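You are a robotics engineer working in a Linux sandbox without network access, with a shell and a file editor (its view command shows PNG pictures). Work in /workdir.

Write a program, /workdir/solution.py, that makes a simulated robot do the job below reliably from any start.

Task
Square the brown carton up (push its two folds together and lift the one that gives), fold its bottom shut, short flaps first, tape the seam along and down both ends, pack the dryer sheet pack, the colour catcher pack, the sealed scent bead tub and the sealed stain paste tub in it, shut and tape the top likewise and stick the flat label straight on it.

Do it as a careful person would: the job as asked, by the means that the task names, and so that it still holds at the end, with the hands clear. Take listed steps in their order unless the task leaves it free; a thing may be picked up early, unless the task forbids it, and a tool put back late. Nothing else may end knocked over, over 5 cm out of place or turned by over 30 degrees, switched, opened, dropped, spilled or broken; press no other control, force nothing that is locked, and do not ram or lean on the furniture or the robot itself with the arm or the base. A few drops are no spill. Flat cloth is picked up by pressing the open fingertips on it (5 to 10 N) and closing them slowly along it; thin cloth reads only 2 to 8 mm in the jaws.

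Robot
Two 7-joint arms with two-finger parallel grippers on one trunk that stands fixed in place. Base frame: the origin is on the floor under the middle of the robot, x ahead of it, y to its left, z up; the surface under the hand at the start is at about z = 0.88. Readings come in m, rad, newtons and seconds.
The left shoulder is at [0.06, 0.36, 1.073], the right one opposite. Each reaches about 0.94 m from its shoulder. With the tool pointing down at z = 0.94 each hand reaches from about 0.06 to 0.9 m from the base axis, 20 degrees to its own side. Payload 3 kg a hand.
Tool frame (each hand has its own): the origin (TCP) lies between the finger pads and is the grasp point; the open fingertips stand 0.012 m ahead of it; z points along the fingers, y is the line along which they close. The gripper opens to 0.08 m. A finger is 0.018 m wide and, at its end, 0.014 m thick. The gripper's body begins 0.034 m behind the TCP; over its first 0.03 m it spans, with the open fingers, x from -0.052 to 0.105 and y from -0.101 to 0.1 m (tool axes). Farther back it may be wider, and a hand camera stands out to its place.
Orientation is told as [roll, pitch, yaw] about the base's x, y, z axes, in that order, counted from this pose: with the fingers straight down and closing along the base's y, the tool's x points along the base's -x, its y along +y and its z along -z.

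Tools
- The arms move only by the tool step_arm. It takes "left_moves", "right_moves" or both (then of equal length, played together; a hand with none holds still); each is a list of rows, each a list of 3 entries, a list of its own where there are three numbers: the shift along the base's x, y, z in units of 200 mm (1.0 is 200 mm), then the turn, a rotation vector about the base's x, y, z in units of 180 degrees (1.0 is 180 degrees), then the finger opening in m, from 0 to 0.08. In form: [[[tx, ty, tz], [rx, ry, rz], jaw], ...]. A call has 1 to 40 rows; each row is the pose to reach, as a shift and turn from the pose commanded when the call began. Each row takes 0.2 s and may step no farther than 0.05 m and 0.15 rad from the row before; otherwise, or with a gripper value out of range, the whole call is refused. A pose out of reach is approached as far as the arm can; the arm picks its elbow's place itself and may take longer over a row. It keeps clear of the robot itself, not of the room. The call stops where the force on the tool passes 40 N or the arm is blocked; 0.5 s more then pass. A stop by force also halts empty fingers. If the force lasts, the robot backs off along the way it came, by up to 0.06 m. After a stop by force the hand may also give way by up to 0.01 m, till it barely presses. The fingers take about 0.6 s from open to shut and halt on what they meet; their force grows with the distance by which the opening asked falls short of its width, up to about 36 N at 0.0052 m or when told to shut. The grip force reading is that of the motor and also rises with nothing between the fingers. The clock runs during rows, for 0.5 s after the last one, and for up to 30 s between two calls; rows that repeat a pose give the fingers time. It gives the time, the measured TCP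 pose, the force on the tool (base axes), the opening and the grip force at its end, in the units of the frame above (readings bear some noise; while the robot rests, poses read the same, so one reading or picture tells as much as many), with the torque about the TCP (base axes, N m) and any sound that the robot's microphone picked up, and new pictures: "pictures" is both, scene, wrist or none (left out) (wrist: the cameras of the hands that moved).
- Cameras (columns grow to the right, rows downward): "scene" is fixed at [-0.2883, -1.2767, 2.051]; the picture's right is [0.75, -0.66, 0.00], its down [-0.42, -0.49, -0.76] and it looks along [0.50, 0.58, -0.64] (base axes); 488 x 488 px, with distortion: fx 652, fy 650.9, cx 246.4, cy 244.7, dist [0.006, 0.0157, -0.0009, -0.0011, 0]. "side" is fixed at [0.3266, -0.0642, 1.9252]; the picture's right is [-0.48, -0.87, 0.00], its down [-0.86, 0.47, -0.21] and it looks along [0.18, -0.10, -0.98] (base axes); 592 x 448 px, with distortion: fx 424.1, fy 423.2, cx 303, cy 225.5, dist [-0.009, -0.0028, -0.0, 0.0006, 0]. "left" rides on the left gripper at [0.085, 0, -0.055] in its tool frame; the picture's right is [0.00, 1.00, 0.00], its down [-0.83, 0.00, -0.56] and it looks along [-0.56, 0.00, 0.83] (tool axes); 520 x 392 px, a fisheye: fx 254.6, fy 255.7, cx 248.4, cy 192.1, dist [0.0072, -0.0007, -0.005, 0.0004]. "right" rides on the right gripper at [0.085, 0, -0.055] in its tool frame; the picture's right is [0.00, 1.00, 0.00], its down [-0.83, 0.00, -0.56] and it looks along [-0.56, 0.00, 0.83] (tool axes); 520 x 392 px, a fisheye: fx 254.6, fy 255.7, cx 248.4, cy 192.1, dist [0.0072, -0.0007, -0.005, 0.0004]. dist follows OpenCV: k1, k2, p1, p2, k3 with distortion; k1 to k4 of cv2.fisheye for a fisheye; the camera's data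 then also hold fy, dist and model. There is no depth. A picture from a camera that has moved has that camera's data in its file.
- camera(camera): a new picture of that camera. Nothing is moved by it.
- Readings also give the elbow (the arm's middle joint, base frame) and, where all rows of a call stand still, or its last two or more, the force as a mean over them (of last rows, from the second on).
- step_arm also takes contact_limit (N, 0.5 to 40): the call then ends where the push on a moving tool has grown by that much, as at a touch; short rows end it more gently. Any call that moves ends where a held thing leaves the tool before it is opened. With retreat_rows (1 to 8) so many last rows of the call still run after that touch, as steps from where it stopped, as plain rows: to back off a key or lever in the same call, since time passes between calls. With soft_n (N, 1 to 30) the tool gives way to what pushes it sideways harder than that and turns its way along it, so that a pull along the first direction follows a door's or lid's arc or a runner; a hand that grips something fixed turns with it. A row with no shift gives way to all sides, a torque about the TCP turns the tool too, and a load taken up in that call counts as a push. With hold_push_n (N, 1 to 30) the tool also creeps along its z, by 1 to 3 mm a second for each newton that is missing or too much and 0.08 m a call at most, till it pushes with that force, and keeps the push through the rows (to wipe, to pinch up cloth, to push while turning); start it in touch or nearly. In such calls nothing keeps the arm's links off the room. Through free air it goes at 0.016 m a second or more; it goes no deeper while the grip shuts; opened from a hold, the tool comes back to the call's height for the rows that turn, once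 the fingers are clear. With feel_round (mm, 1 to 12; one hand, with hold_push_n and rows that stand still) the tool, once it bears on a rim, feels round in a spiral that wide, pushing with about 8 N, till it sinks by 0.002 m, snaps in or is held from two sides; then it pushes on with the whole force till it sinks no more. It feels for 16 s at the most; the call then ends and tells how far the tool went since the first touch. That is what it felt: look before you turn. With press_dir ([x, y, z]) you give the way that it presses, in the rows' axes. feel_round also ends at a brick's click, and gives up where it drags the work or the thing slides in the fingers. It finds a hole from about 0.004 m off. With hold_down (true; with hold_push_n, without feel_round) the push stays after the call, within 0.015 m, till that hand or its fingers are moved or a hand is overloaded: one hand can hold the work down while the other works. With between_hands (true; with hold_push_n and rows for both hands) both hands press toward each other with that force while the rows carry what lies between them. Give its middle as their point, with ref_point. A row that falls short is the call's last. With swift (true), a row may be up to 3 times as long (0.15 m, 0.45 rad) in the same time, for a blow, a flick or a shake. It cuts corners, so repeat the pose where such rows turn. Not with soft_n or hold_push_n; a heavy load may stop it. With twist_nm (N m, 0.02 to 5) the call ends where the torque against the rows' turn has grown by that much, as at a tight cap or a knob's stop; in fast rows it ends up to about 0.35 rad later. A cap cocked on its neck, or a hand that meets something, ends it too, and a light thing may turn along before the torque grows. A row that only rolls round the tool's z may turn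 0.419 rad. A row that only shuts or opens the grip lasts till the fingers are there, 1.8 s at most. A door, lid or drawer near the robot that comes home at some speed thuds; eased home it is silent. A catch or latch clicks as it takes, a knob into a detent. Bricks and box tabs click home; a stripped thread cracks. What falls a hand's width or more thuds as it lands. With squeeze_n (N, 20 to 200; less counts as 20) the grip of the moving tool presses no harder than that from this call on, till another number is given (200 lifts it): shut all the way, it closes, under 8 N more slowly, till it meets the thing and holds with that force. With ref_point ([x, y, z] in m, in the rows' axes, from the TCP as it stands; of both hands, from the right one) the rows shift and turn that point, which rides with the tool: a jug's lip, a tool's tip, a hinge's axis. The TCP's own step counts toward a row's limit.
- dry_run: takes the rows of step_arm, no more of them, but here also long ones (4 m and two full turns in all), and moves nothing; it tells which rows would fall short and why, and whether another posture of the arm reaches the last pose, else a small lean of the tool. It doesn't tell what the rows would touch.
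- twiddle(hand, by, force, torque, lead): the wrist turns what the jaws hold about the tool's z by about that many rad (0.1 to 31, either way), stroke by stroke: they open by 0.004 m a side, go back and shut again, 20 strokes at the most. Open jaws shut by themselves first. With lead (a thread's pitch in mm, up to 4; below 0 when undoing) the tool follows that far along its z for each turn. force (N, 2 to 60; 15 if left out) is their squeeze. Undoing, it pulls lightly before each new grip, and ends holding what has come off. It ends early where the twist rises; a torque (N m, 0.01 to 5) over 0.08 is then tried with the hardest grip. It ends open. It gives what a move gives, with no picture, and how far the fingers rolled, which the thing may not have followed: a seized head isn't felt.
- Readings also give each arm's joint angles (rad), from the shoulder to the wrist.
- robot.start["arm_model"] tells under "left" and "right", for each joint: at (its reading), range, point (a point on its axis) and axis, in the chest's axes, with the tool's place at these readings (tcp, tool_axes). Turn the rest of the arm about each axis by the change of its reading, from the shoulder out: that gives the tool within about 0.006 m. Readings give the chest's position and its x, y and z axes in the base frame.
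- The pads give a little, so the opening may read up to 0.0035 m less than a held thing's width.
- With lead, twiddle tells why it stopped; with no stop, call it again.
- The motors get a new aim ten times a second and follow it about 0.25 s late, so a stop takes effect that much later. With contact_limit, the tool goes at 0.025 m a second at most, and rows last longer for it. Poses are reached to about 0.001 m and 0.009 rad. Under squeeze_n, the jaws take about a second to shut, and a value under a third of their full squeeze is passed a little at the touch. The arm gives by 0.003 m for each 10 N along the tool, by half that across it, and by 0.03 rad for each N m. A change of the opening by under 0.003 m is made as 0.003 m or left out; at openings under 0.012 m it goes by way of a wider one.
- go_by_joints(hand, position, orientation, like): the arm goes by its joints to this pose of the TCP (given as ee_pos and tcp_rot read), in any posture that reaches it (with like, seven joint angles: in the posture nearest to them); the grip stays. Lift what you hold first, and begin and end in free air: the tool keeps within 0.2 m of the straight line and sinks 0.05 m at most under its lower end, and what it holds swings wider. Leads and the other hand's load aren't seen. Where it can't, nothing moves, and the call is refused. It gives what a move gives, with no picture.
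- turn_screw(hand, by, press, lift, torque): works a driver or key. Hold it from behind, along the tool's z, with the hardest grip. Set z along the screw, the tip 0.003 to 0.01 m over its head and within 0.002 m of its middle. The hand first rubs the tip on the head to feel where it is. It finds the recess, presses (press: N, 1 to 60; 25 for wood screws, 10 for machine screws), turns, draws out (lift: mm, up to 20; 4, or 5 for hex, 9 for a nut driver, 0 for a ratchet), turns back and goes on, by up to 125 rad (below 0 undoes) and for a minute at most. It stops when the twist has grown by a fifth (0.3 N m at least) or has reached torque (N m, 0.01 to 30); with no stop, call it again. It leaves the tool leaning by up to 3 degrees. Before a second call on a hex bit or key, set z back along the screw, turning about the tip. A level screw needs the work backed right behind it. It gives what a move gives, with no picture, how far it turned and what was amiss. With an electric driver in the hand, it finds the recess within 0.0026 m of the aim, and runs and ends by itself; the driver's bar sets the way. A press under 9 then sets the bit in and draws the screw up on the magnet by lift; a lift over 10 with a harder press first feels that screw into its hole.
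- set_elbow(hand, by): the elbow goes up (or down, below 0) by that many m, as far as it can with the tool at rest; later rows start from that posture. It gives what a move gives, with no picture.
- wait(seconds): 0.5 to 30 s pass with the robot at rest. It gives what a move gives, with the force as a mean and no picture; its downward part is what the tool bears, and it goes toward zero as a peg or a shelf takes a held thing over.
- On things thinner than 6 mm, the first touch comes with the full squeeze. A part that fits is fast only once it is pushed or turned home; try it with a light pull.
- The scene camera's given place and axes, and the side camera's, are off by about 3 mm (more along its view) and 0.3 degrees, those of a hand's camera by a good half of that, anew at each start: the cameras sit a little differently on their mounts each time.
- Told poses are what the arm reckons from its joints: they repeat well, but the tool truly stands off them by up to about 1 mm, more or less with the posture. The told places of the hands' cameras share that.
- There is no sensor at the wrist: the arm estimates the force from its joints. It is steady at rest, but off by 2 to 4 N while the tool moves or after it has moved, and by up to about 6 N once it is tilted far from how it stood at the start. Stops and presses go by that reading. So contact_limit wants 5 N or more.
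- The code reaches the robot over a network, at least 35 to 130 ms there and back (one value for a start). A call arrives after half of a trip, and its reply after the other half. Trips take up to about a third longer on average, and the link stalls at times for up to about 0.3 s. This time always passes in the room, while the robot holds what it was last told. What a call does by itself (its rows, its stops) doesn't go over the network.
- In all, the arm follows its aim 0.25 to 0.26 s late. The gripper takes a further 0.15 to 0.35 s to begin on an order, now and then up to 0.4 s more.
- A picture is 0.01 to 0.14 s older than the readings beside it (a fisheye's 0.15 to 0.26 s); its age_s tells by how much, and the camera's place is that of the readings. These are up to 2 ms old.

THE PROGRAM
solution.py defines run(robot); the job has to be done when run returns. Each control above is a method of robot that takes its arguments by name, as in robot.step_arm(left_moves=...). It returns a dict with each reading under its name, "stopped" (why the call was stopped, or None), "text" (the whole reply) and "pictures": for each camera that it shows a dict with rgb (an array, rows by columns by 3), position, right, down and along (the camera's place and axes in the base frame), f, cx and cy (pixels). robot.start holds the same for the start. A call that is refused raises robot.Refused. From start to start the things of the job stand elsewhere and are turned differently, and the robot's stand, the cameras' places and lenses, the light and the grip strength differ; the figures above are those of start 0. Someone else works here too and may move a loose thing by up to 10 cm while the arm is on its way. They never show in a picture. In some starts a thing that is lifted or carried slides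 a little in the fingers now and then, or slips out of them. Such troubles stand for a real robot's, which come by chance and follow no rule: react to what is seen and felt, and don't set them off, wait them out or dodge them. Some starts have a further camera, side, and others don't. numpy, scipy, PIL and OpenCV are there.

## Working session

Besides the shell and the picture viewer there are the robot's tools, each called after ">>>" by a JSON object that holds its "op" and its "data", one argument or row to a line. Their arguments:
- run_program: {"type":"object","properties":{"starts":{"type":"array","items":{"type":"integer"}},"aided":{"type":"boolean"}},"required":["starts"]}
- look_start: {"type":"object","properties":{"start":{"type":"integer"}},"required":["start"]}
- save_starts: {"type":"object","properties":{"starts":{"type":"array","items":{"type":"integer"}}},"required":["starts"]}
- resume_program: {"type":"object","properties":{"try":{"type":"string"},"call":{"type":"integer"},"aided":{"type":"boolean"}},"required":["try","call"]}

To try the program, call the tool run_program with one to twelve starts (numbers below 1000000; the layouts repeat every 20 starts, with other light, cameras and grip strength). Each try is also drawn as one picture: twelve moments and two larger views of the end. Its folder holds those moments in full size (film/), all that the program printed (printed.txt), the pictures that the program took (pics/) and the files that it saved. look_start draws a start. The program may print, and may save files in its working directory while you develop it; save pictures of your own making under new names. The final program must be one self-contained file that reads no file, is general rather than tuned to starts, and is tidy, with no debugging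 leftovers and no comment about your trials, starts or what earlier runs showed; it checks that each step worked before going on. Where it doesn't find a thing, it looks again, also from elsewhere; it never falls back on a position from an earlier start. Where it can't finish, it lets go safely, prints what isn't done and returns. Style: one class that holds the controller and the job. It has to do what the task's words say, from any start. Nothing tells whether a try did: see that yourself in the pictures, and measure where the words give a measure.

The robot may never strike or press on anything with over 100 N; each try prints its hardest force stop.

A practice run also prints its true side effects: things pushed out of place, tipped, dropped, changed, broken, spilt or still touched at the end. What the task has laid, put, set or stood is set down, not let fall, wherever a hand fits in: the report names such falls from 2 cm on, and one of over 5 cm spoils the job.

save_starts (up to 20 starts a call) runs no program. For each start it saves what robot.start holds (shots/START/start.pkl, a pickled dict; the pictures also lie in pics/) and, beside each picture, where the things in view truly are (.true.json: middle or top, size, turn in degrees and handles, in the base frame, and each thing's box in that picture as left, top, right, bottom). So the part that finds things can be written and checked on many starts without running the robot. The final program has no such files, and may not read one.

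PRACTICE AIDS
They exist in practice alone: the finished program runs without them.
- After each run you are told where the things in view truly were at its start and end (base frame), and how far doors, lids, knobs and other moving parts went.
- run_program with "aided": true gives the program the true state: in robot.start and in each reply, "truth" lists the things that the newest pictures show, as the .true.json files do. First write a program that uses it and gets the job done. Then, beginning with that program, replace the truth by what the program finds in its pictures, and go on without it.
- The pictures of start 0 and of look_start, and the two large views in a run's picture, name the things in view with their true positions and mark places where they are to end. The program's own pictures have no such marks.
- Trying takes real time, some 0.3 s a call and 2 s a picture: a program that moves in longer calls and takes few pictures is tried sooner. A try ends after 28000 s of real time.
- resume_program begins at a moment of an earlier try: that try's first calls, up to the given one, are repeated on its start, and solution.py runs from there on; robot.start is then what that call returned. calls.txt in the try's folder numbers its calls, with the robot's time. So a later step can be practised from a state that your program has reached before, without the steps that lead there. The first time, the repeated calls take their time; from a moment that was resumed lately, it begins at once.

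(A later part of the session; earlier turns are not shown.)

```bash
cd /workdir && ls && cat dev/job.py
```

```text
ak.py
dev
kin.py
mk.py
mock.py
mont.py
ortho.py
pics
runs
shots
showtruth.py
solution.py
start0
v
import numpy as np
import cv2
from scipy.spatial.transform import Rotation as Rot

X, Y, Z = np.eye(3)
DOWN = np.diag([-1.0, 1.0, -1.0])
SIDE = {"left": 1.0, "right": -1.0}

LENGTH, WIDTH, HEIGHT, CARD, FLAP = 0.21, 0.185, 0.091, 0.0035, 0.094
SHORT_HINGE = 0.041
TIP_EDGE = np.array([-0.009, 0.0, 0.012])
HEEL = np.array([-0.052, 0.0, -0.034])


def vec(*values):
    return np.array(values, float)


def unit(v):
    return np.asarray(v, float) / np.linalg.norm(v)


def turn(axis, degrees):
    return Rot.from_rotvec(unit(axis) * np.radians(degrees)).as_matrix()


def tool(z, x):
    z = unit(z)
    x = unit(x - z * np.dot(x, z))
    return np.column_stack([x, np.cross(z, x), z])


def cos(degrees):
    return np.cos(np.radians(degrees))


def sin(degrees):
    return np.sin(np.radians(degrees))


ITEMS = {"paste": (0.053, 0.053, 0.04), "bead": (0.049, 0.049, 0.048), "catcher": (0.032, 0.07, 0.046), "dryer": (0.036, 0.075, 0.05)}
GUN_GRIP = vec(-0.186, 0.034, 0.0)
GUN_HOLD = turn(Y, -14) @ DOWN


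class Packer:
    def __init__(self, robot):
        self.robot = robot
        self.now = robot.start
        self.aim = {hand: self.measured(hand) for hand in SIDE}
        self.jaw = {hand: 0.08 for hand in SIDE}
        self.table = 0.88
        self.yaw = 0.0

    def measured(self, hand):
        return (np.array(self.now[hand + "_ee_pos"], float),
                Rot.from_euler("xyz", self.now[hand + "_tcp_rot"]).as_matrix() @ DOWN)

    def force(self, hand):
        return np.array(self.now.get(hand + "_mean force", self.now[hand + "_wrist_force"]), float)

    def play(self, rows, **options):
        count = len(next(iter(rows.values())))
        for first in range(0, count, 40):
            moves = {}
            for hand, path in rows.items():
                p0, R0 = self.aim[hand]
                moves[hand + "_moves"] = [[((p - p0) / 0.2).tolist(),
                                           (Rot.from_matrix(R @ R0.T).as_rotvec() / np.pi).tolist(), float(jaw)]
                                          for p, R, jaw in path[first:first + 40]]
            self.now = self.robot.step_arm(**moves, **options)
            short = "out of reach" in self.now["text"]
            loose = short or self.now["stopped"] or "soft_n" in options or "hold_push_n" in options
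            for hand, path in rows.items():
                p, R, self.jaw[hand] = path[first:first + 40][-1]
                self.aim[hand] = self.measured(hand) if loose else (p, R)
            if self.now["stopped"]:
                return False
        return True

    def go(self, left=None, right=None, speed=0.2, spin=0.65, hold=0, **options):
        ways = {}
        for hand, way in (("left", left), ("right", right)):
            if way is None:
                continue
            ways[hand] = [(*self.aim[hand], self.jaw[hand])]
            for point in [way] if isinstance(way, tuple) else way:
                point = point + (None,) * (3 - len(point))
                ways[hand].append(tuple(old if new is None else new for new, old in zip(point, ways[hand][-1])))
        rows = {hand: [] for hand in ways}
        for k in range(1, max(len(way) for way in ways.values())):
            legs = {hand: (way[min(k - 1, len(way) - 1)], way[min(k, len(way) - 1)]) for hand, way in ways.items()}
            turns = {hand: Rot.from_matrix(b[1] @ a[1].T).as_rotvec() for hand, (a, b) in legs.items()}
            seconds = max(max(np.linalg.norm(b[0] - a[0]) / speed, np.linalg.norm(turns[hand]) / spin)
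                          for hand, (a, b) in legs.items())
            count = max(1, int(np.ceil(seconds / 0.2 - 1e-6)))
            for hand, (a, b) in legs.items():
                rows[hand] += [(a[0] + t * (b[0] - a[0]), Rot.from_rotvec(t * turns[hand]).as_matrix() @ a[1], b[2])
                               for t in np.arange(1, count + 1) / count]
        return self.play({hand: path + path[-1:] * hold for hand, path in rows.items()}, **options)

    def free(self, *hands):
        for hand in hands or SIDE:
            self.aim[hand] = self.measured(hand)

    def swing(self, hand, p, R, like):
        self.now = self.robot.go_by_joints(hand=hand, position=p.tolist(), like=list(like),
                                           orientation=Rot.from_matrix(R @ DOWN.T).as_euler("xyz").tolist())
        self.free(hand)

    def both(self, pairs, **options):
        return self.go(left=[pair[0] for pair in pairs], right=[pair[1] for pair in pairs], **options)

    def rest_pose(self, hand):
        s = SIDE[hand]
        return self.spot + vec(-0.02, s * 0.26, 0.32), turn(X, s * 40) @ tool(-s * Y, Z), 0.08

    def stand_back(self, *hands):
        self.go(**{hand: self.rest_pose(hand) for hand in hands or SIDE})

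    # ---- squaring

    def drag_flat(self):
        self.stand_back()
        middle, along = self.find_flat()
        self.go(right=[(middle + 0.15 * Z, tool(-Z, np.cross(along, Z)), 0.08), (middle + 0.035 * Z,)])
        middle, along = self.find_flat()
        self.go(right=(middle + 0.035 * Z, tool(-Z, np.cross(along, Z))))
        self.go(right=(middle + 0.01 * Z,), contact_limit=8)
        self.go(right=(vec(*self.spot[:2], self.aim["right"][0][2]), DOWN), speed=0.05, spin=0.3, hold_push_n=8)
        self.go(right=(self.spot + 0.1 * Z,))
        self.free()
        self.go(right=(self.spot + vec(-0.02, -0.15, 0.25), DOWN), left=(self.spot + vec(-0.04, 0.17, 0.25), DOWN))

    def fold_poses(self, fold, angle, press, shift=0.0, tilt=-8.0, cover=0.0045, lean=0.0, up=0.0):
        corner = fold - shift * Y
        R = turn(X, -tilt) @ tool(-Z, Y)
        height = 0.002 + 0.012 * cos(tilt) + 0.009 * abs(sin(tilt))

        def wall(z):
            return CARD * sin(angle) - max(0.0, z - CARD * (1 + cos(angle))) * cos(angle) / sin(angle)

        stop = max(wall(height + p[2]) - p[1] for p in (R @ TIP_EDGE, R @ vec(-0.009, 0, 0.007), R @ HEEL))
        edge = corner + vec(0, -LENGTH - WIDTH * cos(angle) - CARD * sin(angle),
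                            CARD + WIDTH * sin(angle) - CARD * cos(angle))
        slope = min(lean, 90 - angle)
        tip = edge + cover * vec(0, sin(slope), -cos(slope))
        R2 = turn(X, lean) @ tool(-Z, Y)
        return ((corner + vec(0, stop - press / 2, height + up), R, 0.05),
                (tip - R2 @ vec(0.009, 0, 0.012) + vec(0, press / 2, up), R2, 0.05))

    def square_up(self):
        middle, along = self.find_flat()
        fold = middle + (LENGTH + WIDTH) / 2 * Y

        def arc(*steps, **options):
            self.both([self.fold_poses(fold, *step) for step in steps], **options)
            self.note("arc %s" % (steps[-1],), ())

        arc((2, -0.016, 0, -8, 0.0045, 0, 0.12), (2, -0.016, 0, -8, 0.0045, 0, 0.02))
        self.state()
        arc((2, -0.016), (2, 0.016), (7, 0.017, 0.002), (14, 0.016, 0.006), speed=0.03)
        self.note("cracked")
        arc((20, 0.009, 0.03), (28, 0.007, 0.08), (36, 0.006, 0.125), (40, 0.005, 0.13, 8), speed=0.06)
        arc((50, 0.004, 0.13, 20), (60, 0.004, 0.13, 24), (68, 0.003, 0.13, 24, 0.0045, 8), speed=0.06)
        arc((76, 0.001, 0.13, 24, 0.006, 14), (82, 0.0, 0.13, 24, 0.015, 14), (88, 0.0, 0.13, 24, 0.035, 8), speed=0.05)
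        self.go(right=(None,), hold=8, hold_push_n=12)
        self.note("pinned")
        corner = fold - 0.13 * Y

        def on_top(hand, angle, up):
            along = 0.04 if hand == "left" else LENGTH - 0.015
            return (corner + vec(0, -along - WIDTH * cos(angle), 2 * CARD + WIDTH * sin(angle) + 0.013 + up),
                    turn(X, -32 if hand == "left" else 12) @ tool(-Z, Y))

        p = self.aim["left"][0]
        self.go(left=[(p + vec(0, 0.01, 0.03),), (p + vec(0, 0.015, 0.23),), on_top("left", 88, 0.025)])
        self.go(left=on_top("left", 88, -0.005), speed=0.03)
        self.note("on top")
        p = self.aim["right"][0]
        self.go(right=[(p + vec(0, -0.008, 0.015),), (p + vec(0, -0.008, 0.07),)], speed=0.1)
        self.free("right")
        self.go(right=[on_top("right", 88, 0.015), on_top("right", 88, -0.005)], speed=0.04)
        p = self.aim["left"][0]
        self.go(left=[(p + 0.03 * Z,), (p + vec(0, 0.17, 0.08),), (self.rest_pose("left")[0], DOWN), self.rest_pose("left")])
        self.go(right=[on_top("right", a, -0.004) for a in range(90, 131, 4)], speed=0.06)
        self.now = self.robot.wait(seconds=25)
        self.note("overbent")
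        self.go(right=[on_top("right", a, -0.004) for a in range(128, 87, -4)], speed=0.06)
        self.go(right=on_top("right", 88, 0.03), speed=0.04)
        self.go(right=[on_top("right", 88, 0.08), self.rest_pose("right")])

    # ---- turning the carton over

    def squeeze_poses(self, axis, roll, tilt, gap):
        R = turn(Y, roll) @ turn(X, -tilt) @ tool(Y, Z)
        right = axis - (LENGTH / 2 + CARD + gap + 0.009 * abs(sin(tilt))) * Y - R @ vec(0, 0, 0.012)
        pivot = turn(Z, 12) @ turn(X, 30) @ tool(-Y, Z)
        left = axis + (LENGTH / 2 + CARD + gap) * Y - pivot @ vec(0.009, 0.014 * np.sign(-pivot[1, 1]), 0.012)
        return (left, pivot, 0.0), (right, R, 0.07)

    def roll_over(self, centre, half, grip, goal, rolls, tilts, lift):
        """half: half sizes (x, z) at the start; grip: axis from the centre."""
        def squeeze(k, gap, up):
            angle = k * (rolls[1] - rolls[0])
            c = centre + k * (goal - centre)
            c[2] = self.table + up + half[0] * abs(sin(angle)) + half[1] * abs(cos(angle))
            return self.squeeze_poses(c + turn(Y, angle) @ grip, rolls[0] + angle, tilts[0] + k * (tilts[1] - tilts[0]), gap)

        self.go(right=(vec(centre[0] - 0.02, centre[1] - 0.2, self.table + 0.3), DOWN))
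        self.both([squeeze(0, 0.04, 0.12), squeeze(0, 0.03, 0)])
        self.state()
        self.both([squeeze(0, -0.005, 0)], speed=0.03, hold=2)
        self.note("squeezed", ())
        self.both([squeeze(0, -0.005, lift)], speed=0.04)
        self.both([squeeze(k, -0.005, lift) for k in np.linspace(0, 1, 19)[1:]], speed=0.12, spin=0.5)
        self.note("turned")
        self.both([squeeze(1, -0.005, 0.0), squeeze(1, 0.01, 0.0)], speed=0.03)
        self.both([squeeze(1, 0.03, 0.03), squeeze(1, 0.05, 0.15)])
        self.stand_back()

    def stand_up(self):
        centre = self.find_lying()
        self.roll_over(centre, (HEIGHT / 2 + FLAP, WIDTH / 2 + CARD), 0.028 * Z, self.spot, (-90, 0), (0, 0), 0.012)
        self.centre = vec(*self.spot[:2], self.table + HEIGHT / 2 + FLAP)

    # ---- folding

    def short_pose(self, hand, angle, away=0.0, jaw=0.08, up=0.0):
        s = SIDE[hand]
        lever = 0.032
        point = vec(-0.034, s * (LENGTH / 2 + CARD / 2 - lever * sin(angle) + CARD / 2 * cos(angle) + away),
                    SHORT_HINGE + lever * cos(angle) + CARD / 2 * sin(angle) + up)
        R = turn(Y, 35) @ turn(X, s * 18 * angle / 92) @ tool(-s * Y, Z)
        return self.at_carton(point - R @ (TIP_EDGE - s * (jaw / 2 + 0.014) * Y), R, jaw)

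    def at_carton(self, p, R, jaw=0.08):
        return self.centre + turn(Z, self.yaw) @ p, turn(Z, self.yaw) @ R, jaw

    def far_pose(self, angle, up=0.0):
        lever = 0.072
        point = vec(WIDTH / 2 + CARD / 2 - lever * sin(angle) + CARD / 2 * cos(angle), -0.02,
                    HEIGHT / 2 + lever * cos(angle) + CARD / 2 * sin(angle) + up)
        R = turn(Y, 25) @ DOWN
        return self.at_carton(point - R @ vec(0.009, 0, 0.012) + 0.018 * max(0.0, sin(angle - 65)) * Z, R)

    def near_pose(self, angle, up=0.0, out=0.0):
        lever, jaw = 0.076, 0.035
        point = vec(-(WIDTH / 2 + CARD / 2 - lever * sin(angle) + CARD / 2 * cos(angle)), LENGTH / 2 - 0.02 + out,
                    HEIGHT / 2 + lever * cos(angle) + CARD / 2 * sin(angle) + up)
        R = turn(X, 25) @ tool(-Y, Z)
        return self.at_carton(point - R @ TIP_EDGE + jaw / 2 * X, R, jaw)

    def fold_flaps(self):
        self.find_carton("open")
        self.both([[self.short_pose(h, 0, away, up=up) for h in SIDE] for away, up in ((0.06, 0.08), (0.03, 0))])
        self.state()
        self.both([[self.short_pose(h, a) for h in SIDE] for a in (0, 15, 30, 45, 60, 70, 80, 90, 95)], speed=0.03)
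        self.note("short")
        self.both([[self.short_pose(h, 95, jaw=jaw) for h in SIDE] for jaw in np.linspace(0.076, 0.04, 10)])
        self.note("pinch", ("scene", "right"))
        self.go(right=[self.short_pose("right", 95, jaw=0.04, up=0.005), self.short_pose("right", 95, 0.06, 0.04, 0.005)], speed=0.05)
        self.go(right=[(self.aim["right"][0] + vec(0, -0.01, 0.15),), self.far_pose(-10, 0.06), self.far_pose(-10)])
        self.go(right=[self.far_pose(a) for a in (0, 10, 20, 30, 40, 50, 60, 70, 80, 92)], speed=0.05)
        self.note("far")
        self.go(left=[self.short_pose("left", 95, jaw=0.06, up=0.005), self.short_pose("left", 95, 0.06, 0.06, 0.005)], speed=0.05)
        self.go(left=[self.near_pose(10, out=0.05), self.near_pose(10)])
        self.go(left=[self.near_pose(a) for a in (20, 30, 40, 50, 60, 70, 80, 90, 94)], speed=0.05)
        self.note("near")
        self.go(right=self.far_pose(90, 0.08), left=self.near_pose(90, 0.08), speed=0.1)
        self.stand_back()

    # ---- taping

    def on_lid(self, across, along, up):
        return self.centre + turn(Z, self.yaw) @ vec(across, along, HEIGHT / 2 + CARD / 2 + up)

    def take_gun(self):
        self.go(right=(self.spot + vec(-0.02, -0.35, 0.26), turn(Y, 10) @ DOWN))
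        roller, G = self.find_gun()
        p, R = roller + G @ GUN_GRIP, G @ GUN_HOLD
        self.go(right=[(p + 0.12 * Z, R, 0.08), (p + 0.06 * Z,)])
        roller, G = self.find_gun()
        p, R = self.gun_home = roller + G @ GUN_GRIP, G @ GUN_HOLD
        self.go(right=(p + 0.04 * Z, R, 0.06))
        self.go(right=(p,), speed=0.06, hold=1)
        self.go(right=(None, None, 0.0), hold=2)
        self.go(right=(p + 0.03 * Z,), speed=0.06)
        self.go(right=(p + 0.25 * Z,))

    def return_gun(self):
        p, R = self.gun_home
        self.go(right=[(p + 0.25 * Z, R), (p + 0.02 * Z,)])
        self.go(right=(p,), speed=0.03, hold=1)
        self.go(right=(None, None, 0.06), hold=1)
        self.go(right=[(p + 0.2 * Z,), self.rest_pose("right")])

    def gun_pose(self, along, up, lean):
        G = turn(Z, self.yaw) @ turn(X, -lean) @ np.column_stack([-Z, -Y, -X])
        return self.on_lid(0, along, up) + G @ GUN_GRIP, G @ GUN_HOLD

    def hold_pose(self, up):
        R = turn(Z, 5) @ turn(X, 48) @ tool(-Y, Z)
        return self.on_lid(0, 0.03, up) - R @ TIP_EDGE, R, 0.08

    def slide(self, goal, yaw):
        def pose(centre, yaw, up):
            return centre + (HEIGHT / 2 + CARD / 2 + 0.012 + up) * Z, turn(Z, yaw) @ tool(-Z, -Y), 0.08

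        goal = vec(*goal[:2], self.centre[2])
        by = yaw - self.yaw
        self.go(right=[(self.spot + vec(0, -0.13, 0.32), DOWN), pose(self.centre, self.yaw, 0.08)])
        self.go(right=pose(self.centre, self.yaw, -0.005), speed=0.05)
        self.note("pressed", ())
        rounds = max(1, round(abs(by) / 20))
        self.go(right=[pose(self.centre + t * (goal - self.centre) + 0.015 * (turn(Z, 360 * rounds * t) @ X - X),
                            self.yaw + t * by, -0.005)
                       for t in np.linspace(0, 1, 10 * rounds + 1)[1:]], speed=0.1)
        self.go(right=pose(goal, self.yaw + by, 0.08), speed=0.06)
        self.go(right=[(self.spot + vec(0, -0.13, 0.32), DOWN), self.rest_pose("right")])
        self.centre, self.yaw = goal, (yaw + 90) % 180 - 90

    def tape_end(self, shape):
        self.find_carton(shape)
        self.take_gun()
        self.go(left=self.hold_pose(0.08))
        self.go(left=self.hold_pose(-0.01), speed=0.04)
        self.find_carton("held", "left")
        self.go(right=[self.gun_pose(-0.17, 0.03, -35), self.gun_pose(-0.135, -0.056, -35)])
        self.note("by wall", ("scene", "left", "right"))
        self.state()
        self.go(right=[self.gun_pose(*p) for p in ((-0.114, -0.056, -35), (-0.114, -0.002, -35))], speed=0.03)
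        self.note("wall", ())
        self.go(right=[self.gun_pose(*p) for p in ((-0.119, 0.004, -35), (-0.116, 0.012, -35), (-0.108, 0.015, -30),
                                                   (-0.098, 0.013, -20), (-0.094, 0.011, -10), (-0.045, 0.010, -10))], speed=0.03)
        self.note("lid", ("left",))
        self.go(left=[self.hold_pose(0.04), self.rest_pose("left")])
        self.go(right=self.gun_pose(0.035, 0.010, -10), speed=0.05)
        self.note("top", ())
        self.state()
        self.go(right=[self.gun_pose(0.02, 0.13, -15), self.gun_pose(-0.17, 0.08, -35)], speed=0.15)
        self.return_gun()

    def tape_seam(self):
        spot = self.spot + vec(np.clip(0.53 - self.spot[0], 0.0, 0.05), 0.01, 0)
        self.find_carton("ajar")
        self.slide(spot, 20)
        self.tape_end("ajar")
        self.find_carton("shut")
        self.slide(spot, -160)
        self.tape_end("shut")

    def turn_upright(self):
        self.find_carton("shut")
        self.slide(self.spot, 0)
        self.find_carton("shut")
        half = (HEIGHT + FLAP + CARD / 2) / 2
        middle = vec(*self.centre[:2], self.table + half)
        self.roll_over(middle, (WIDTH / 2 + CARD, half), self.centre - middle - 0.024 * Z, self.spot, (-180, 0), (-10, 14), 0.03)
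        self.centre = vec(*self.spot[:2], self.table + HEIGHT / 2 + CARD / 2)

    # ---- packing

    def spread_pose(self, hand, angle, lever=0.07, up=0.0):
        s = SIDE[hand]
        R = turn(X, s * 52) @ tool(-s * Y, Z)
        return self.at_carton(vec(0, s * (LENGTH / 2 + lever * sin(angle)), SHORT_HINGE + lever * cos(angle) + up) - R @ TIP_EDGE, R)

    def spread_flaps(self):
        self.find_carton("open")
        self.both([[self.spread_pose(h, -25, up=up) for h in SIDE] for up in (0.06, 0)])
        self.both([[self.spread_pose(h, a) for h in SIDE] for a in (-10, 0, 15, 30, 45, 60, 70, 80, 90, 100, 110, 120)], speed=0.05)
        self.now = self.robot.wait(seconds=10)
        self.both([[self.spread_pose(h, a) for h in SIDE] for a in (100, 80, 60, 40)], speed=0.08)
        self.both([[self.spread_pose(h, 40, up=0.08) for h in SIDE]])
        self.stand_back()
        self.find_carton("spread")

    def raise_flaps(self):
        def under(hand, angle, lever=0.072, up=0.0):
            p, R, jaw = self.spread_pose(hand, angle, lever, up)
            return p - R @ vec(0.018 + CARD, 0, 0), R, jaw

        self.stand_back()
        self.find_carton("spread")
        self.both([[under(h, 90, 0.105, up) for h in SIDE] for up in (0.17, 0)])
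        self.both([[under(h, a) for h in SIDE] for a in (90, 80, 70, 60, 50, 40, 30, 15, 0, -10, -18)], speed=0.04)
        self.now = self.robot.wait(seconds=5)
        self.both([[under(h, a) for h in SIDE] for a in (0, 20, 40)], speed=0.06)
        self.both([[under(h, 40, up=0.1) for h in SIDE]])
        self.stand_back()

    def pack_item(self, name, slot):
        middle, yaw = self.find_item(name)
        width, length, height = ITEMS[name]
        goal = self.centre + turn(Z, self.yaw) @ vec(*slot, 0)
        hand = min(SIDE, key=lambda h: max(np.linalg.norm((p - vec(0.06, 0.36 * SIDE[h], 0))[:2]) for p in (middle, goal)))
        other = "left" if hand == "right" else "right"
        s = SIDE[hand]
        self.go(**{other: (vec(0.4, self.spot[1] + (0.72 if other == "left" else -0.3), 1.2), DOWN), hand: (None, DOWN)})
        flat = length > width
        grip = max(height - 0.006, 0.045 * flat)
        high = self.table + 0.2
        self.go(**{hand: (vec(*middle[:2], high + 0.04), turn(Z, yaw - 90 * s if flat else -60 * s) @ DOWN, 0.08)})
        for up in (0.06, 0.03):
            middle, yaw = self.find_item(name, hand)
            R = turn(Z, yaw - 90 * s if flat else -60 * s) @ DOWN
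            p = middle + (grip - height / 2) * Z
            self.go(**{hand: (p + up * Z, R)})
        R2 = turn(Z, self.yaw) @ turn(X, 8 * np.sign(slot[1])) @ turn(Y, 0 if flat else 5) @ turn(Z, 0 if flat else 180) @ DOWN
        self.go(**{hand: (p, None, width + 0.022)}, speed=0.05, hold=1)
        self.go(**{hand: (None, None, 0.0)}, hold=2, squeeze_n=20)
        self.note("%s gripped %.4f" % (hand, self.now[hand + "_gripper_width"]), ())
        goal[2] = self.table + max(2 * CARD + grip + 0.004, 0.05)
        inward = turn(Z, self.yaw) @ vec(-0.01 * np.sign(slot[0]), 0, 0)
        self.go(**{hand: [(vec(*p[:2], high),), (vec(*goal[:2], high) + inward, R2)]})
        self.note("carried", (hand,))
        self.go(**{hand: [(goal + inward + 0.08 * Z,), (goal + 0.055 * Z,), (goal + 0.03 * Z,)]})
        self.go(**{hand: (goal,)}, speed=0.04, hold=1)
        self.note("set", ())
        self.go(**{hand: (None, None, width + 0.012)}, hold=2)
        self.go(**{hand: [(goal + 0.03 * Z,), (vec(*goal[:2], high) + inward,), (vec(*goal[:2], high + 0.06), R, 0.08)]}, squeeze_n=200)
        self.note("packed", (hand,))

    def pack(self):
        for name, slot in (("paste", (-0.037, -0.036)), ("bead", (-0.037, 0.038)), ("catcher", (0.036, -0.03)), ("dryer", (0.036, 0.03))):
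            self.pack_item(name, slot)

    # ---- label

    def stick_label(self):
        self.find_carton("shut")
        R = turn(Y, 35) @ tool(X, Y)
        self.swing("left", self.spot + vec(0.04, 0.34, 0.24), R, [0.4, 0.1, 0.2, 2.3, -1.6, 0.55, 0.4])
        self.state()
        p = self.find_label() + vec(-0.053, 0, 0.013)
        self.go(left=[(p + vec(-0.05, 0, 0.03), R, 0.04), (p + vec(-0.03, 0, -0.004),)])
        self.go(left=(p + vec(0, 0, -0.004),), speed=0.03)
        self.go(left=[(p, None, 0.015), (p, None, 0.015), (p, None, 0.0)], hold=3)
        self.note("pinched", ("left",))
        self.go(left=(p + vec(-0.002, 0, 0.05),), speed=0.03)
        self.go(left=(p + 0.15 * Z,), speed=0.08)
        R = turn(Z, self.yaw - 90) @ R
        presser = turn(Z, self.yaw) @ turn(X, 20) @ tool(-Z, -Y)
        self.go(left=(self.on_lid(0.047, 0.021, 0.13), R), right=[(None, DOWN), (self.on_lid(0.047, -0.14, 0.16), presser)])
        self.go(left=(self.on_lid(0.047, 0.021, 0.095),))
        self.find_carton("shut", "right")
        self.go(left=[(self.on_lid(0.047, along, up),) for along, up in ((0.021, 0.075), (0.035, 0.055), (0.043, 0.04), (0.047, 0.025))], speed=0.04)
        self.go(right=(self.on_lid(0.047, -0.045, 0.03), presser, 0.04))
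        self.go(right=(self.on_lid(0.047, -0.045, 0.011),), speed=0.03, hold=3)
        self.go(left=(self.on_lid(0.047, 0.047, 0.027), R, 0.012), hold=3)
        self.go(left=[(self.on_lid(0.047, 0.057, 0.031),), (self.on_lid(0.047, 0.078, 0.036),)], speed=0.02)
        self.go(left=(self.on_lid(0.047, 0.2, 0.15),))
        for along in np.linspace(-0.026, 0.05, 5):
            self.go(right=[(self.aim["right"][0] + 0.011 * Z,), (self.on_lid(0.047, along, 0.022),), (self.on_lid(0.047, along, 0.011),)], speed=0.04, hold=3)
        self.go(right=[(self.aim["right"][0] + 0.05 * Z,), (self.on_lid(0.047, -0.08, 0.16), presser, 0.08)])
        self.find_carton("shut", "right")
        self.find_label()

    def run(self):
        for step in (self.drag_flat, self.square_up, self.stand_up, self.fold_flaps, self.tape_seam, self.turn_upright, self.spread_flaps,
                     self.pack, self.raise_flaps, self.fold_flaps, self.tape_seam, self.stick_label):
            print("==", step.__name__, self.n)
            step()
```

```bash
cd /workdir && cat dev/harness.py && cat mk.py && cat mock.py && cat dev/mockfind.py && cat /tmp/k6.py
```

```text
import pickle, copy
LOG = []
np.set_printoptions(precision=4, suppress=True, linewidth=160)


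class Spy:
    def __init__(self, robot, owner):
        self._r, self._o = robot, owner
        self.start, self.Refused = robot.start, robot.Refused

    def __getattr__(self, name):
        def call(**k):
            o = self._o
            o.states[o.n] = copy.deepcopy({a: v for a, v in o.__dict__.items() if a not in ("robot", "now", "states", "shots", "truth", "quiet")})
            r = getattr(self._r, name)(**k)
            o.n += 1
            LOG.append((name, k, dict(o.aim), {h: r.get(h + "_joint angles") for h in SIDE}, r.get("clock"), r["text"][-300:] if r["stopped"] or "reach" in r["text"] else ""))
            extra = [l for l in r["text"].split("\n") if not l.startswith(("left_", "right_", "chest", "clock", "truth", "left joints", "right joints", "stops so far", "hardest press"))]
            if extra and name != "camera":
                print("   [%d]" % o.n, " | ".join(extra)[:330])
            if ("out of reach" in r["text"] or r["stopped"] and "contact_limit" not in k) and o.__dict__.get("strict", True):
                o.now = r
                o.state("ABORT")
                raise SystemExit
            if name == "camera":
                o.truth.update({t["name"]: t for t in r.get("truth", [])})
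                o.shots.append((getattr(o, "tag", ""), k["camera"], r["pictures"][k["camera"]], {t["name"]: t for t in r.get("truth", [])}, {h: o.measured(h) for h in SIDE}))
            return r
        return call


class Dev(Packer):
    def __init__(self, robot):
        self.n, self.states, self.shots = 0, {}, []
        self.truth = {t["name"]: t for t in robot.start.get("truth", [])}
        self.quiet = False
        Packer.__init__(self, Spy(robot, self))
        if STATE:
            self.__dict__.update(pickle.loads(STATE))
        elif "supplies work board" in self.truth:
            self.spot = vec(*self.truth["supplies work board"]["centre"]) + vec(-0.065, -0.34, -0.006)

    def snap(self, cam, tag=""):
        self.tag = tag
        return self.robot.camera(camera=cam)

    def note(self, tag="", cams=("scene",)):
        T = {}
        if not self.quiet:
            for cam in cams:
                T.update({t["name"]: t for t in self.snap(cam, tag).get("truth", [])})
        b = T.get("brown carton", {})
        J = {"".join(w[0] if w != "bottom" else "B" for w in k.split()[2:]): t["now"] for k, t in T.items() if "now" in t and "carton " in k}
        a = J.get("lw", J.get("rw", 180 - J.get("bw", 180)))
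        print("[%d] %s" % (self.n, tag), b.get("centre"), b.get("yaw"), b.get("tilt"), "a=%.1f" % a,
              " ".join("%s=%.0f" % (k[:2], v) for k, v in sorted(J.items()) if k[-1] == "f" and abs(v) > 0.9),
              "F", np.round(self.force("left")), np.round(self.force("right")),
              "err", *[np.round(1000 * (self.measured(h)[0] - self.aim[h][0])).astype(int) for h in SIDE],
              *([] if "red tape gun" not in T else ["gun", np.round(1000 * GUN_HOLD @ self.measured("right")[1].T @ (np.array(T["red tape gun"]["centre"]) - self.measured("right")[0])), self.now["right_gripper_width"]]))

    def state(self, tag=""):
        s = "[%d] %s t=%.1f" % (self.n, tag, self.now["clock"])
        for h in SIDE:
            s += "\n     %s p=%s F=%s T=%s w=%.4f q=%s" % (h[0], self.measured(h)[0], self.now[h + "_wrist_force"], self.now[h + "_torque"], self.now[h + "_gripper_width"], np.round(self.now[h + "_joint angles"], 2))
        print(s)

    def views(self, tag, hands=()):
        self.note(tag, tuple(hands or SIDE))

    def true_flat(self):
        self.views("flat")
        b = self.truth["brown carton"]
        u = turn(Z, b["yaw"]) @ X
        return vec(*b["centre"][:2], 0.88) + (0.1975 - 0.105) * u, u

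    def true_lying(self):
        self.views("lying")
        b = self.truth["brown carton"]
        return vec(*b["centre"][:2], 0.88 + WIDTH / 2 + CARD)

    def true_carton(self, shape="", *hands):
        self.truth.pop("brown carton", None)
        self.views(shape, hands)
        if "brown carton" not in self.truth:
            self.snap("scene")
        b = self.truth["brown carton"]
        yaw = b["yaw"] + 90
        self.yaw += (yaw - self.yaw + 90) % 180 - 90
        self.centre = vec(*b["centre"]) + turn(Z, b["yaw"]) @ Y * (WIDTH + CARD) / 2 * np.sign(b["centre"][2] - 0.97)
        assert b["tilt"] > 85

    def true_item(self, name, cam="scene"):
        self.snap(cam, name)
        t = [t for k, t in self.truth.items() if name in k][0]
        print("   ", name, t["centre"], t["yaw"], t["tilt"])
        return vec(*t["centre"]), t["yaw"] % 180 - 90

    def true_label(self):
        self.snap("left", "label")
        t = self.truth["flat label"]
        print("    label", t["centre"], t["yaw"], turn(Z, -self.yaw) @ (t["centre"] - self.on_lid(0, 0, 0)))
        return vec(*t["centre"])

    def true_gun(self):
        self.snap("right", "gun")
        g = self.truth["red tape gun"]
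        print("    gun", g["centre"], g["yaw"], g["tilt"])
        G = turn(Z, g["yaw"])
        return np.array(g["centre"]) - G @ vec(-0.1405, 0.0515, 0), G

    def __getattr__(self, name):
        if name.startswith("find_"):
            return getattr(self, "true_" + name[5:])

    def finish(self):
        self.states[self.n] = copy.deepcopy({a: v for a, v in self.__dict__.items() if a not in ("robot", "now", "states", "shots", "truth", "quiet")})
        pickle.dump(self.shots, open("shots.pkl", "wb"))
        pickle.dump((self.robot.start.get("arm_model"), {h: self.robot.start[h + "_joint angles"] for h in SIDE}, LOG), open("log.pkl", "wb"))
        pickle.dump(self.states, open("states.pkl", "wb"))


def run(robot):
    c = Dev(robot)
    try:
        script(c)
    except SystemExit:
        pass
    finally:
        c.finish()
import sys,glob,pickle,textwrap,os,re
code=sys.argv[1]
if os.path.exists(code): code=open(code).read()
state=b''
if len(sys.argv)>2:
    d=sorted(glob.glob(f'runs/{sys.argv[2]}*'))[-1]
    state=pickle.dumps(pickle.load(open(d+'/states.pkl','rb'))[int(sys.argv[3])])
job=open('dev/job.py').read().split('\ndef run(robot):')[0]
open('solution.py','w').write(job+'\nSTATE = %r\n'%state+open('dev/harness.py').read()+'\n\ndef script(c):\n'+textwrap.indent(code,'    ')+'\n')
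compile(open('solution.py').read(),'solution.py','exec')
"""offline kinematic check of dev/job.py: python3 mock.py [verbose]"""
import sys,traceback; sys.path[:0]=['/workdir','/workdir/dev']
import numpy as np, ak
from job import *
np.set_printoptions(precision=2,suppress=True,linewidth=190)
def rz(a): c,s=np.cos(a),np.sin(a); return np.array([[c,-s,0],[s,c,0],[0,0,1]])
def ry(a): c,s=np.cos(a),np.sin(a); return np.array([[c,0,s],[0,1,0],[-s,0,c]])
def fkj(h,q):
    s=-1 if h=='left' else 1; o=ak.SH(h); R=np.eye(3); P=[];A=[]
    for i,(off,ax) in enumerate(((None,2),(None,1),(None,2),((.0825,0,.316),1),((-.0825,0,.384),2),(None,1),((-.088,0,0),2))):
        if off: o=o+R@off
        P.append(o);A.append(R[:,ax]*(s if ax==2 else 1)); R=R@(rz(s*q[i]) if ax==2 else ry(q[i]))
    p=o+R[:,2]*.207; A=np.array(A)
    return p,R,np.vstack([np.cross(A,p-np.array(P)).T,A.T])
def solve(h,q,p,R):
    for k in range(30):
        p0,R0,J=fkj(h,q); D=R@R0.T
        e=np.r_[p-p0,(D[2,1]-D[1,2])/2,(D[0,2]-D[2,0])/2,(D[1,0]-D[0,1])/2]
        if np.abs(e).max()<1e-4: return q,0
        w=np.ones(7)
        for _ in range(3):
            Jw=J*w; dq=Jw.T@np.linalg.solve(Jw@Jw.T+1e-5*np.eye(6),e*(0.5 if k<2 else 1))
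            bad=(q+dq>ak.HI)|(q+dq<ak.LO)
            if not (bad&(w>0)).any(): break
            w[bad]=0
        q=np.clip(q+dq*min(1,.2/np.abs(dq).max()),ak.LO,ak.HI)
    return q,np.abs(e).max()
class Fake:
    Refused=ValueError
    def __init__(s,dx,dy):
        s.d=vec(dx,dy,0); s.q={}; s.jaw={h:.08 for h in SIDE}; s.rows=[]; s.t=0
        for h,y in (('left',.1),('right',-.36)):
            Q=ak.iks(h,vec(.55,y+dy,1.18),DOWN); Q=Q[np.abs(Q[:,0])<1.5]
            s.q[h]=solve(h,Q[(np.abs(Q[:,2]-.1)+np.abs(Q[:,4])).argmin()],vec(.55,y+dy,1.18),DOWN)[0]
        s.start=s.read()
    def read(s):
        r=dict(stopped=None,text='heard: rip',clock=s.t)
        for h in SIDE:
            p,R,_=fkj(h,s.q[h]); r.update({h+'_ee_pos':p,h+'_tcp_rot':Rot.from_matrix(R@DOWN.T).as_euler('xyz'),h+'_wrist_force':[0,0,0],h+'_gripper_width':s.jaw[h],h+'_joint angles':s.q[h]})
        return r
    def where(s):
        f=[f for f in traceback.extract_stack() if f.filename.endswith('job.py') and f.name not in('play','go','both','swing','stand_back')][-1]
        return '%s:%d'%(f.name,f.lineno)
    def step_arm(s,**k):
        base={h:fkj(h,s.q[h])[:2] for h in SIDE}; hs=[h for h in SIDE if h+'_moves' in k]; w=s.where()
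        for i in range(len(k[hs[0]+'_moves'])):
            err={h:0 for h in SIDE}; jump=dict(err)
            for h in hs:
                t,r,s.jaw[h]=k[h+'_moves'][i]; old=s.q[h]
                s.q[h],err[h]=solve(h,s.q[h],base[h][0]+.2*np.array(t),Rot.from_rotvec(np.pi*np.array(r)).as_matrix()@base[h][1]); jump[h]=np.abs(old-s.q[h]).max()
            s.rows.append((w,hs,dict(s.q),err,jump)); s.t+=.2
        s.t+=.6
        return s.read()
    def wait(s,seconds): s.t+=seconds; return s.read()
    def go_by_joints(s,hand,position,orientation,like):
        R=Rot.from_euler('xyz',orientation).as_matrix()@DOWN; q=np.array(like,float)
        p0,R0,_=fkj(hand,q); rv=Rot.from_matrix(R@R0.T).as_rotvec()
        for t in np.linspace(0,1,20): q,e=solve(hand,q,p0+t*(position-p0),Rot.from_rotvec(t*rv).as_matrix()@R0)
        s.q[hand]=q; s.t+=3; return s.read()
exec(open('/workdir/dev/mockfind.py').read())
def check(dx,dy,verbose=False):
    f=Fake(dx,dy); c=Mock(f); c.d=f.d; c.spot=vec(.55,-.32,.88)+f.d; c.chain()
    B={h:ak.body(h,np.array([r[2][h] for r in f.rows])) for h in SIDE}; out={}
    for i,(w,hs,q,err,jump) in enumerate(f.rows):
        def put(key,v,h): 
            if v<out.get((w,key),(9,))[0]: out[w,key]=(v,q[h])
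        for h in hs:
            m=np.minimum(q[h]-ak.LO,ak.HI-q[h])
            if err[h]>0: put(h+' FAIL',-err[h],h)
            elif m.min()<.12 or verbose: put(h+' limit',m.min(),h)
            elif q[h][3]<.95: put(h+' stretch',q[h][3],h)
            if jump[h]>.6: put(h+' jump',-jump[h],h)
            b=B[h][i]-f.d; arm=ak.IDX<7
            gap=(np.hypot(np.maximum(.4-b[:,0],0),np.maximum(b[:,2]-.892,0))-ak.RAD)[arm].min()
            if gap<.03: put(h+' table',gap,h)
            gap=(np.linalg.norm(np.maximum(np.abs(b-vec(.716,.02,.929))-vec(.06,.06,.038),0),axis=1)-ak.RAD).min()
            if gap<.01 and 'label' not in w: put(h+' feeder',gap,h)
            gap=(np.hypot(np.maximum((.76-b[:,0])*.94+(b[:,2]-.88)*.34,0),np.hypot(np.maximum(np.abs(b[:,1]+.316)-.19,0),np.maximum(b[:,2]-1.145,0)))-ak.RAD).min()
            if gap<.015: put(h+' leaflet',gap,h)
        gap=(np.linalg.norm(B['left'][i][:,None]-B['right'][i][None],axis=2)-ak.RAD[:,None]-ak.RAD[None]).min()
        if gap<.012: put('arms',gap,hs[0])
    print('--- layout',dx,dy,'time %.0f'%f.t)
    for n,((w,key),(v,q)) in enumerate(out.items()):
        if n<14 or verbose: print('  ',w,key,'%.3f'%v,q)
if __name__=='__main__':
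    if len(sys.argv)>2: check(float(sys.argv[1]),float(sys.argv[2]),len(sys.argv)>3)
    else:
        for d in ((0,0),(-.1,.05),(-.1,.15),(.067,.154),(0,.2)): check(*d)
class Mock(Packer):
    def note(s,*a): pass
    def state(s,*a): pass
    flats=0
    def find_flat(s):
        s.flats+=1
        return s.spot+(vec(.03,-.03,0) if s.flats<3 else 0),-Y
    def find_lying(s): return s.spot+vec(0,-.0375,WIDTH/2+CARD)
    def find_carton(s,*a): pass
    def find_gun(s): return vec(.596,-.675,.921)+s.d-vec(-.1405,.0515,0),np.eye(3)
    def find_item(s,n,*a): return vec(*dict(dryer=(.57,.075,.917),catcher=(.57,-.035,.915),bead=(.49,.075,.916),paste=(.49,-.035,.912))[n])+s.d,0
    def find_label(s): return vec(.69,.02,.967)+s.d
    def chain(self):
        for step in (self.drag_flat, self.square_up, self.stand_up, self.fold_flaps, self.tape_seam, self.turn_upright, self.spread_flaps,
                     self.pack, self.raise_flaps, self.fold_flaps, self.tape_seam, self.stick_label): step()
import sys; sys.path.insert(0,'/workdir')
from mock import *
def trial(dx,dy,phi,ox,oy=0.01,zc=0.927,show=False):
    f=Fake(dx,dy); c=Mock(f); c.d=f.d; c.spot=vec(.55,-.32,.88)+f.d
    c.centre=vec(c.spot[0]+ox,c.spot[1]+oy,zc); c.yaw=phi
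    c.stand_back(); c.take_gun()
    R=turn(Z,0)@turn(X,42)@tool(-Y,Z)
    hold=(c.on_lid(0,.03,0)-R@TIP_EDGE,R)
    c.go(left=hold); n0=len(f.rows)
    p,R1=c.gun_pose(-0.17,0.05,-35); p0,R0=c.aim['right']
    mid=((p+p0)/2+.03*Z,turn(X,-45)@tool(Y,Z))
    c.go(right=[mid,(p,R1)]); n1=len(f.rows)
    c.go(right=[c.gun_pose(*a) for a in ((-.135,-.056,-35),(-.114,-.056,-35),(-.114,0,-35),(-.094,.011,-10),(-.045,.01,-10))],speed=.1)
    c.stand_back('left')
    c.go(right=[c.gun_pose(*a) for a in ((.035,.01,-10),(.02,.13,-15),(-.17,.08,-35))],speed=.1)
    c.go(right=[mid,(p0,R0)])
    rows=f.rows[n0:]; Q={h:np.array([r[2][h] for r in rows]) for h in SIDE}; B={h:ak.body(h,Q[h]) for h in SIDE}
    m=np.minimum(Q['right']-ak.LO,ak.HI-Q['right']); err=max(r[3]['right'] for r in rows)
    b=B['right']-f.d
    tab=(np.hypot(np.maximum(.4-b[...,0],0),np.maximum(b[...,2]-.892,0))-ak.RAD).min()
    arms=(np.linalg.norm(B['left'][:,:,None]-B['right'][:,None],axis=3)-ak.RAD[:,None]-ak.RAD[None]).min()
    loc=(B['right']-c.centre)@turn(Z,phi); box=(np.linalg.norm(np.maximum(np.stack([abs(loc[...,0])-.096,abs(loc[...,1])-.109,loc[...,2]-.047],-1),0),axis=-1)-ak.RAD).min()
    if show:
        for q in Q['right'][::3]: print(q)
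    return '%s m%.2f(J%d) t%.2f a%.2f b%.2f'%('FAIL' if err else '',m.min(),m.min(0).argmin()+1,tab,arms,box)
if __name__=='__main__':
  for d in ((0,0),(-.1,.05),(-.1,.15),(.067,.154),(0,.2)):
    ox=np.clip(.56-(.55+d[0]),-.02,.05)
    for zc in (.927,1.0195): print(d,zc,*['%d:%s |'%(phi,trial(*d,phi,ox,zc=zc)) for phi in (20,35,50,65)])
```

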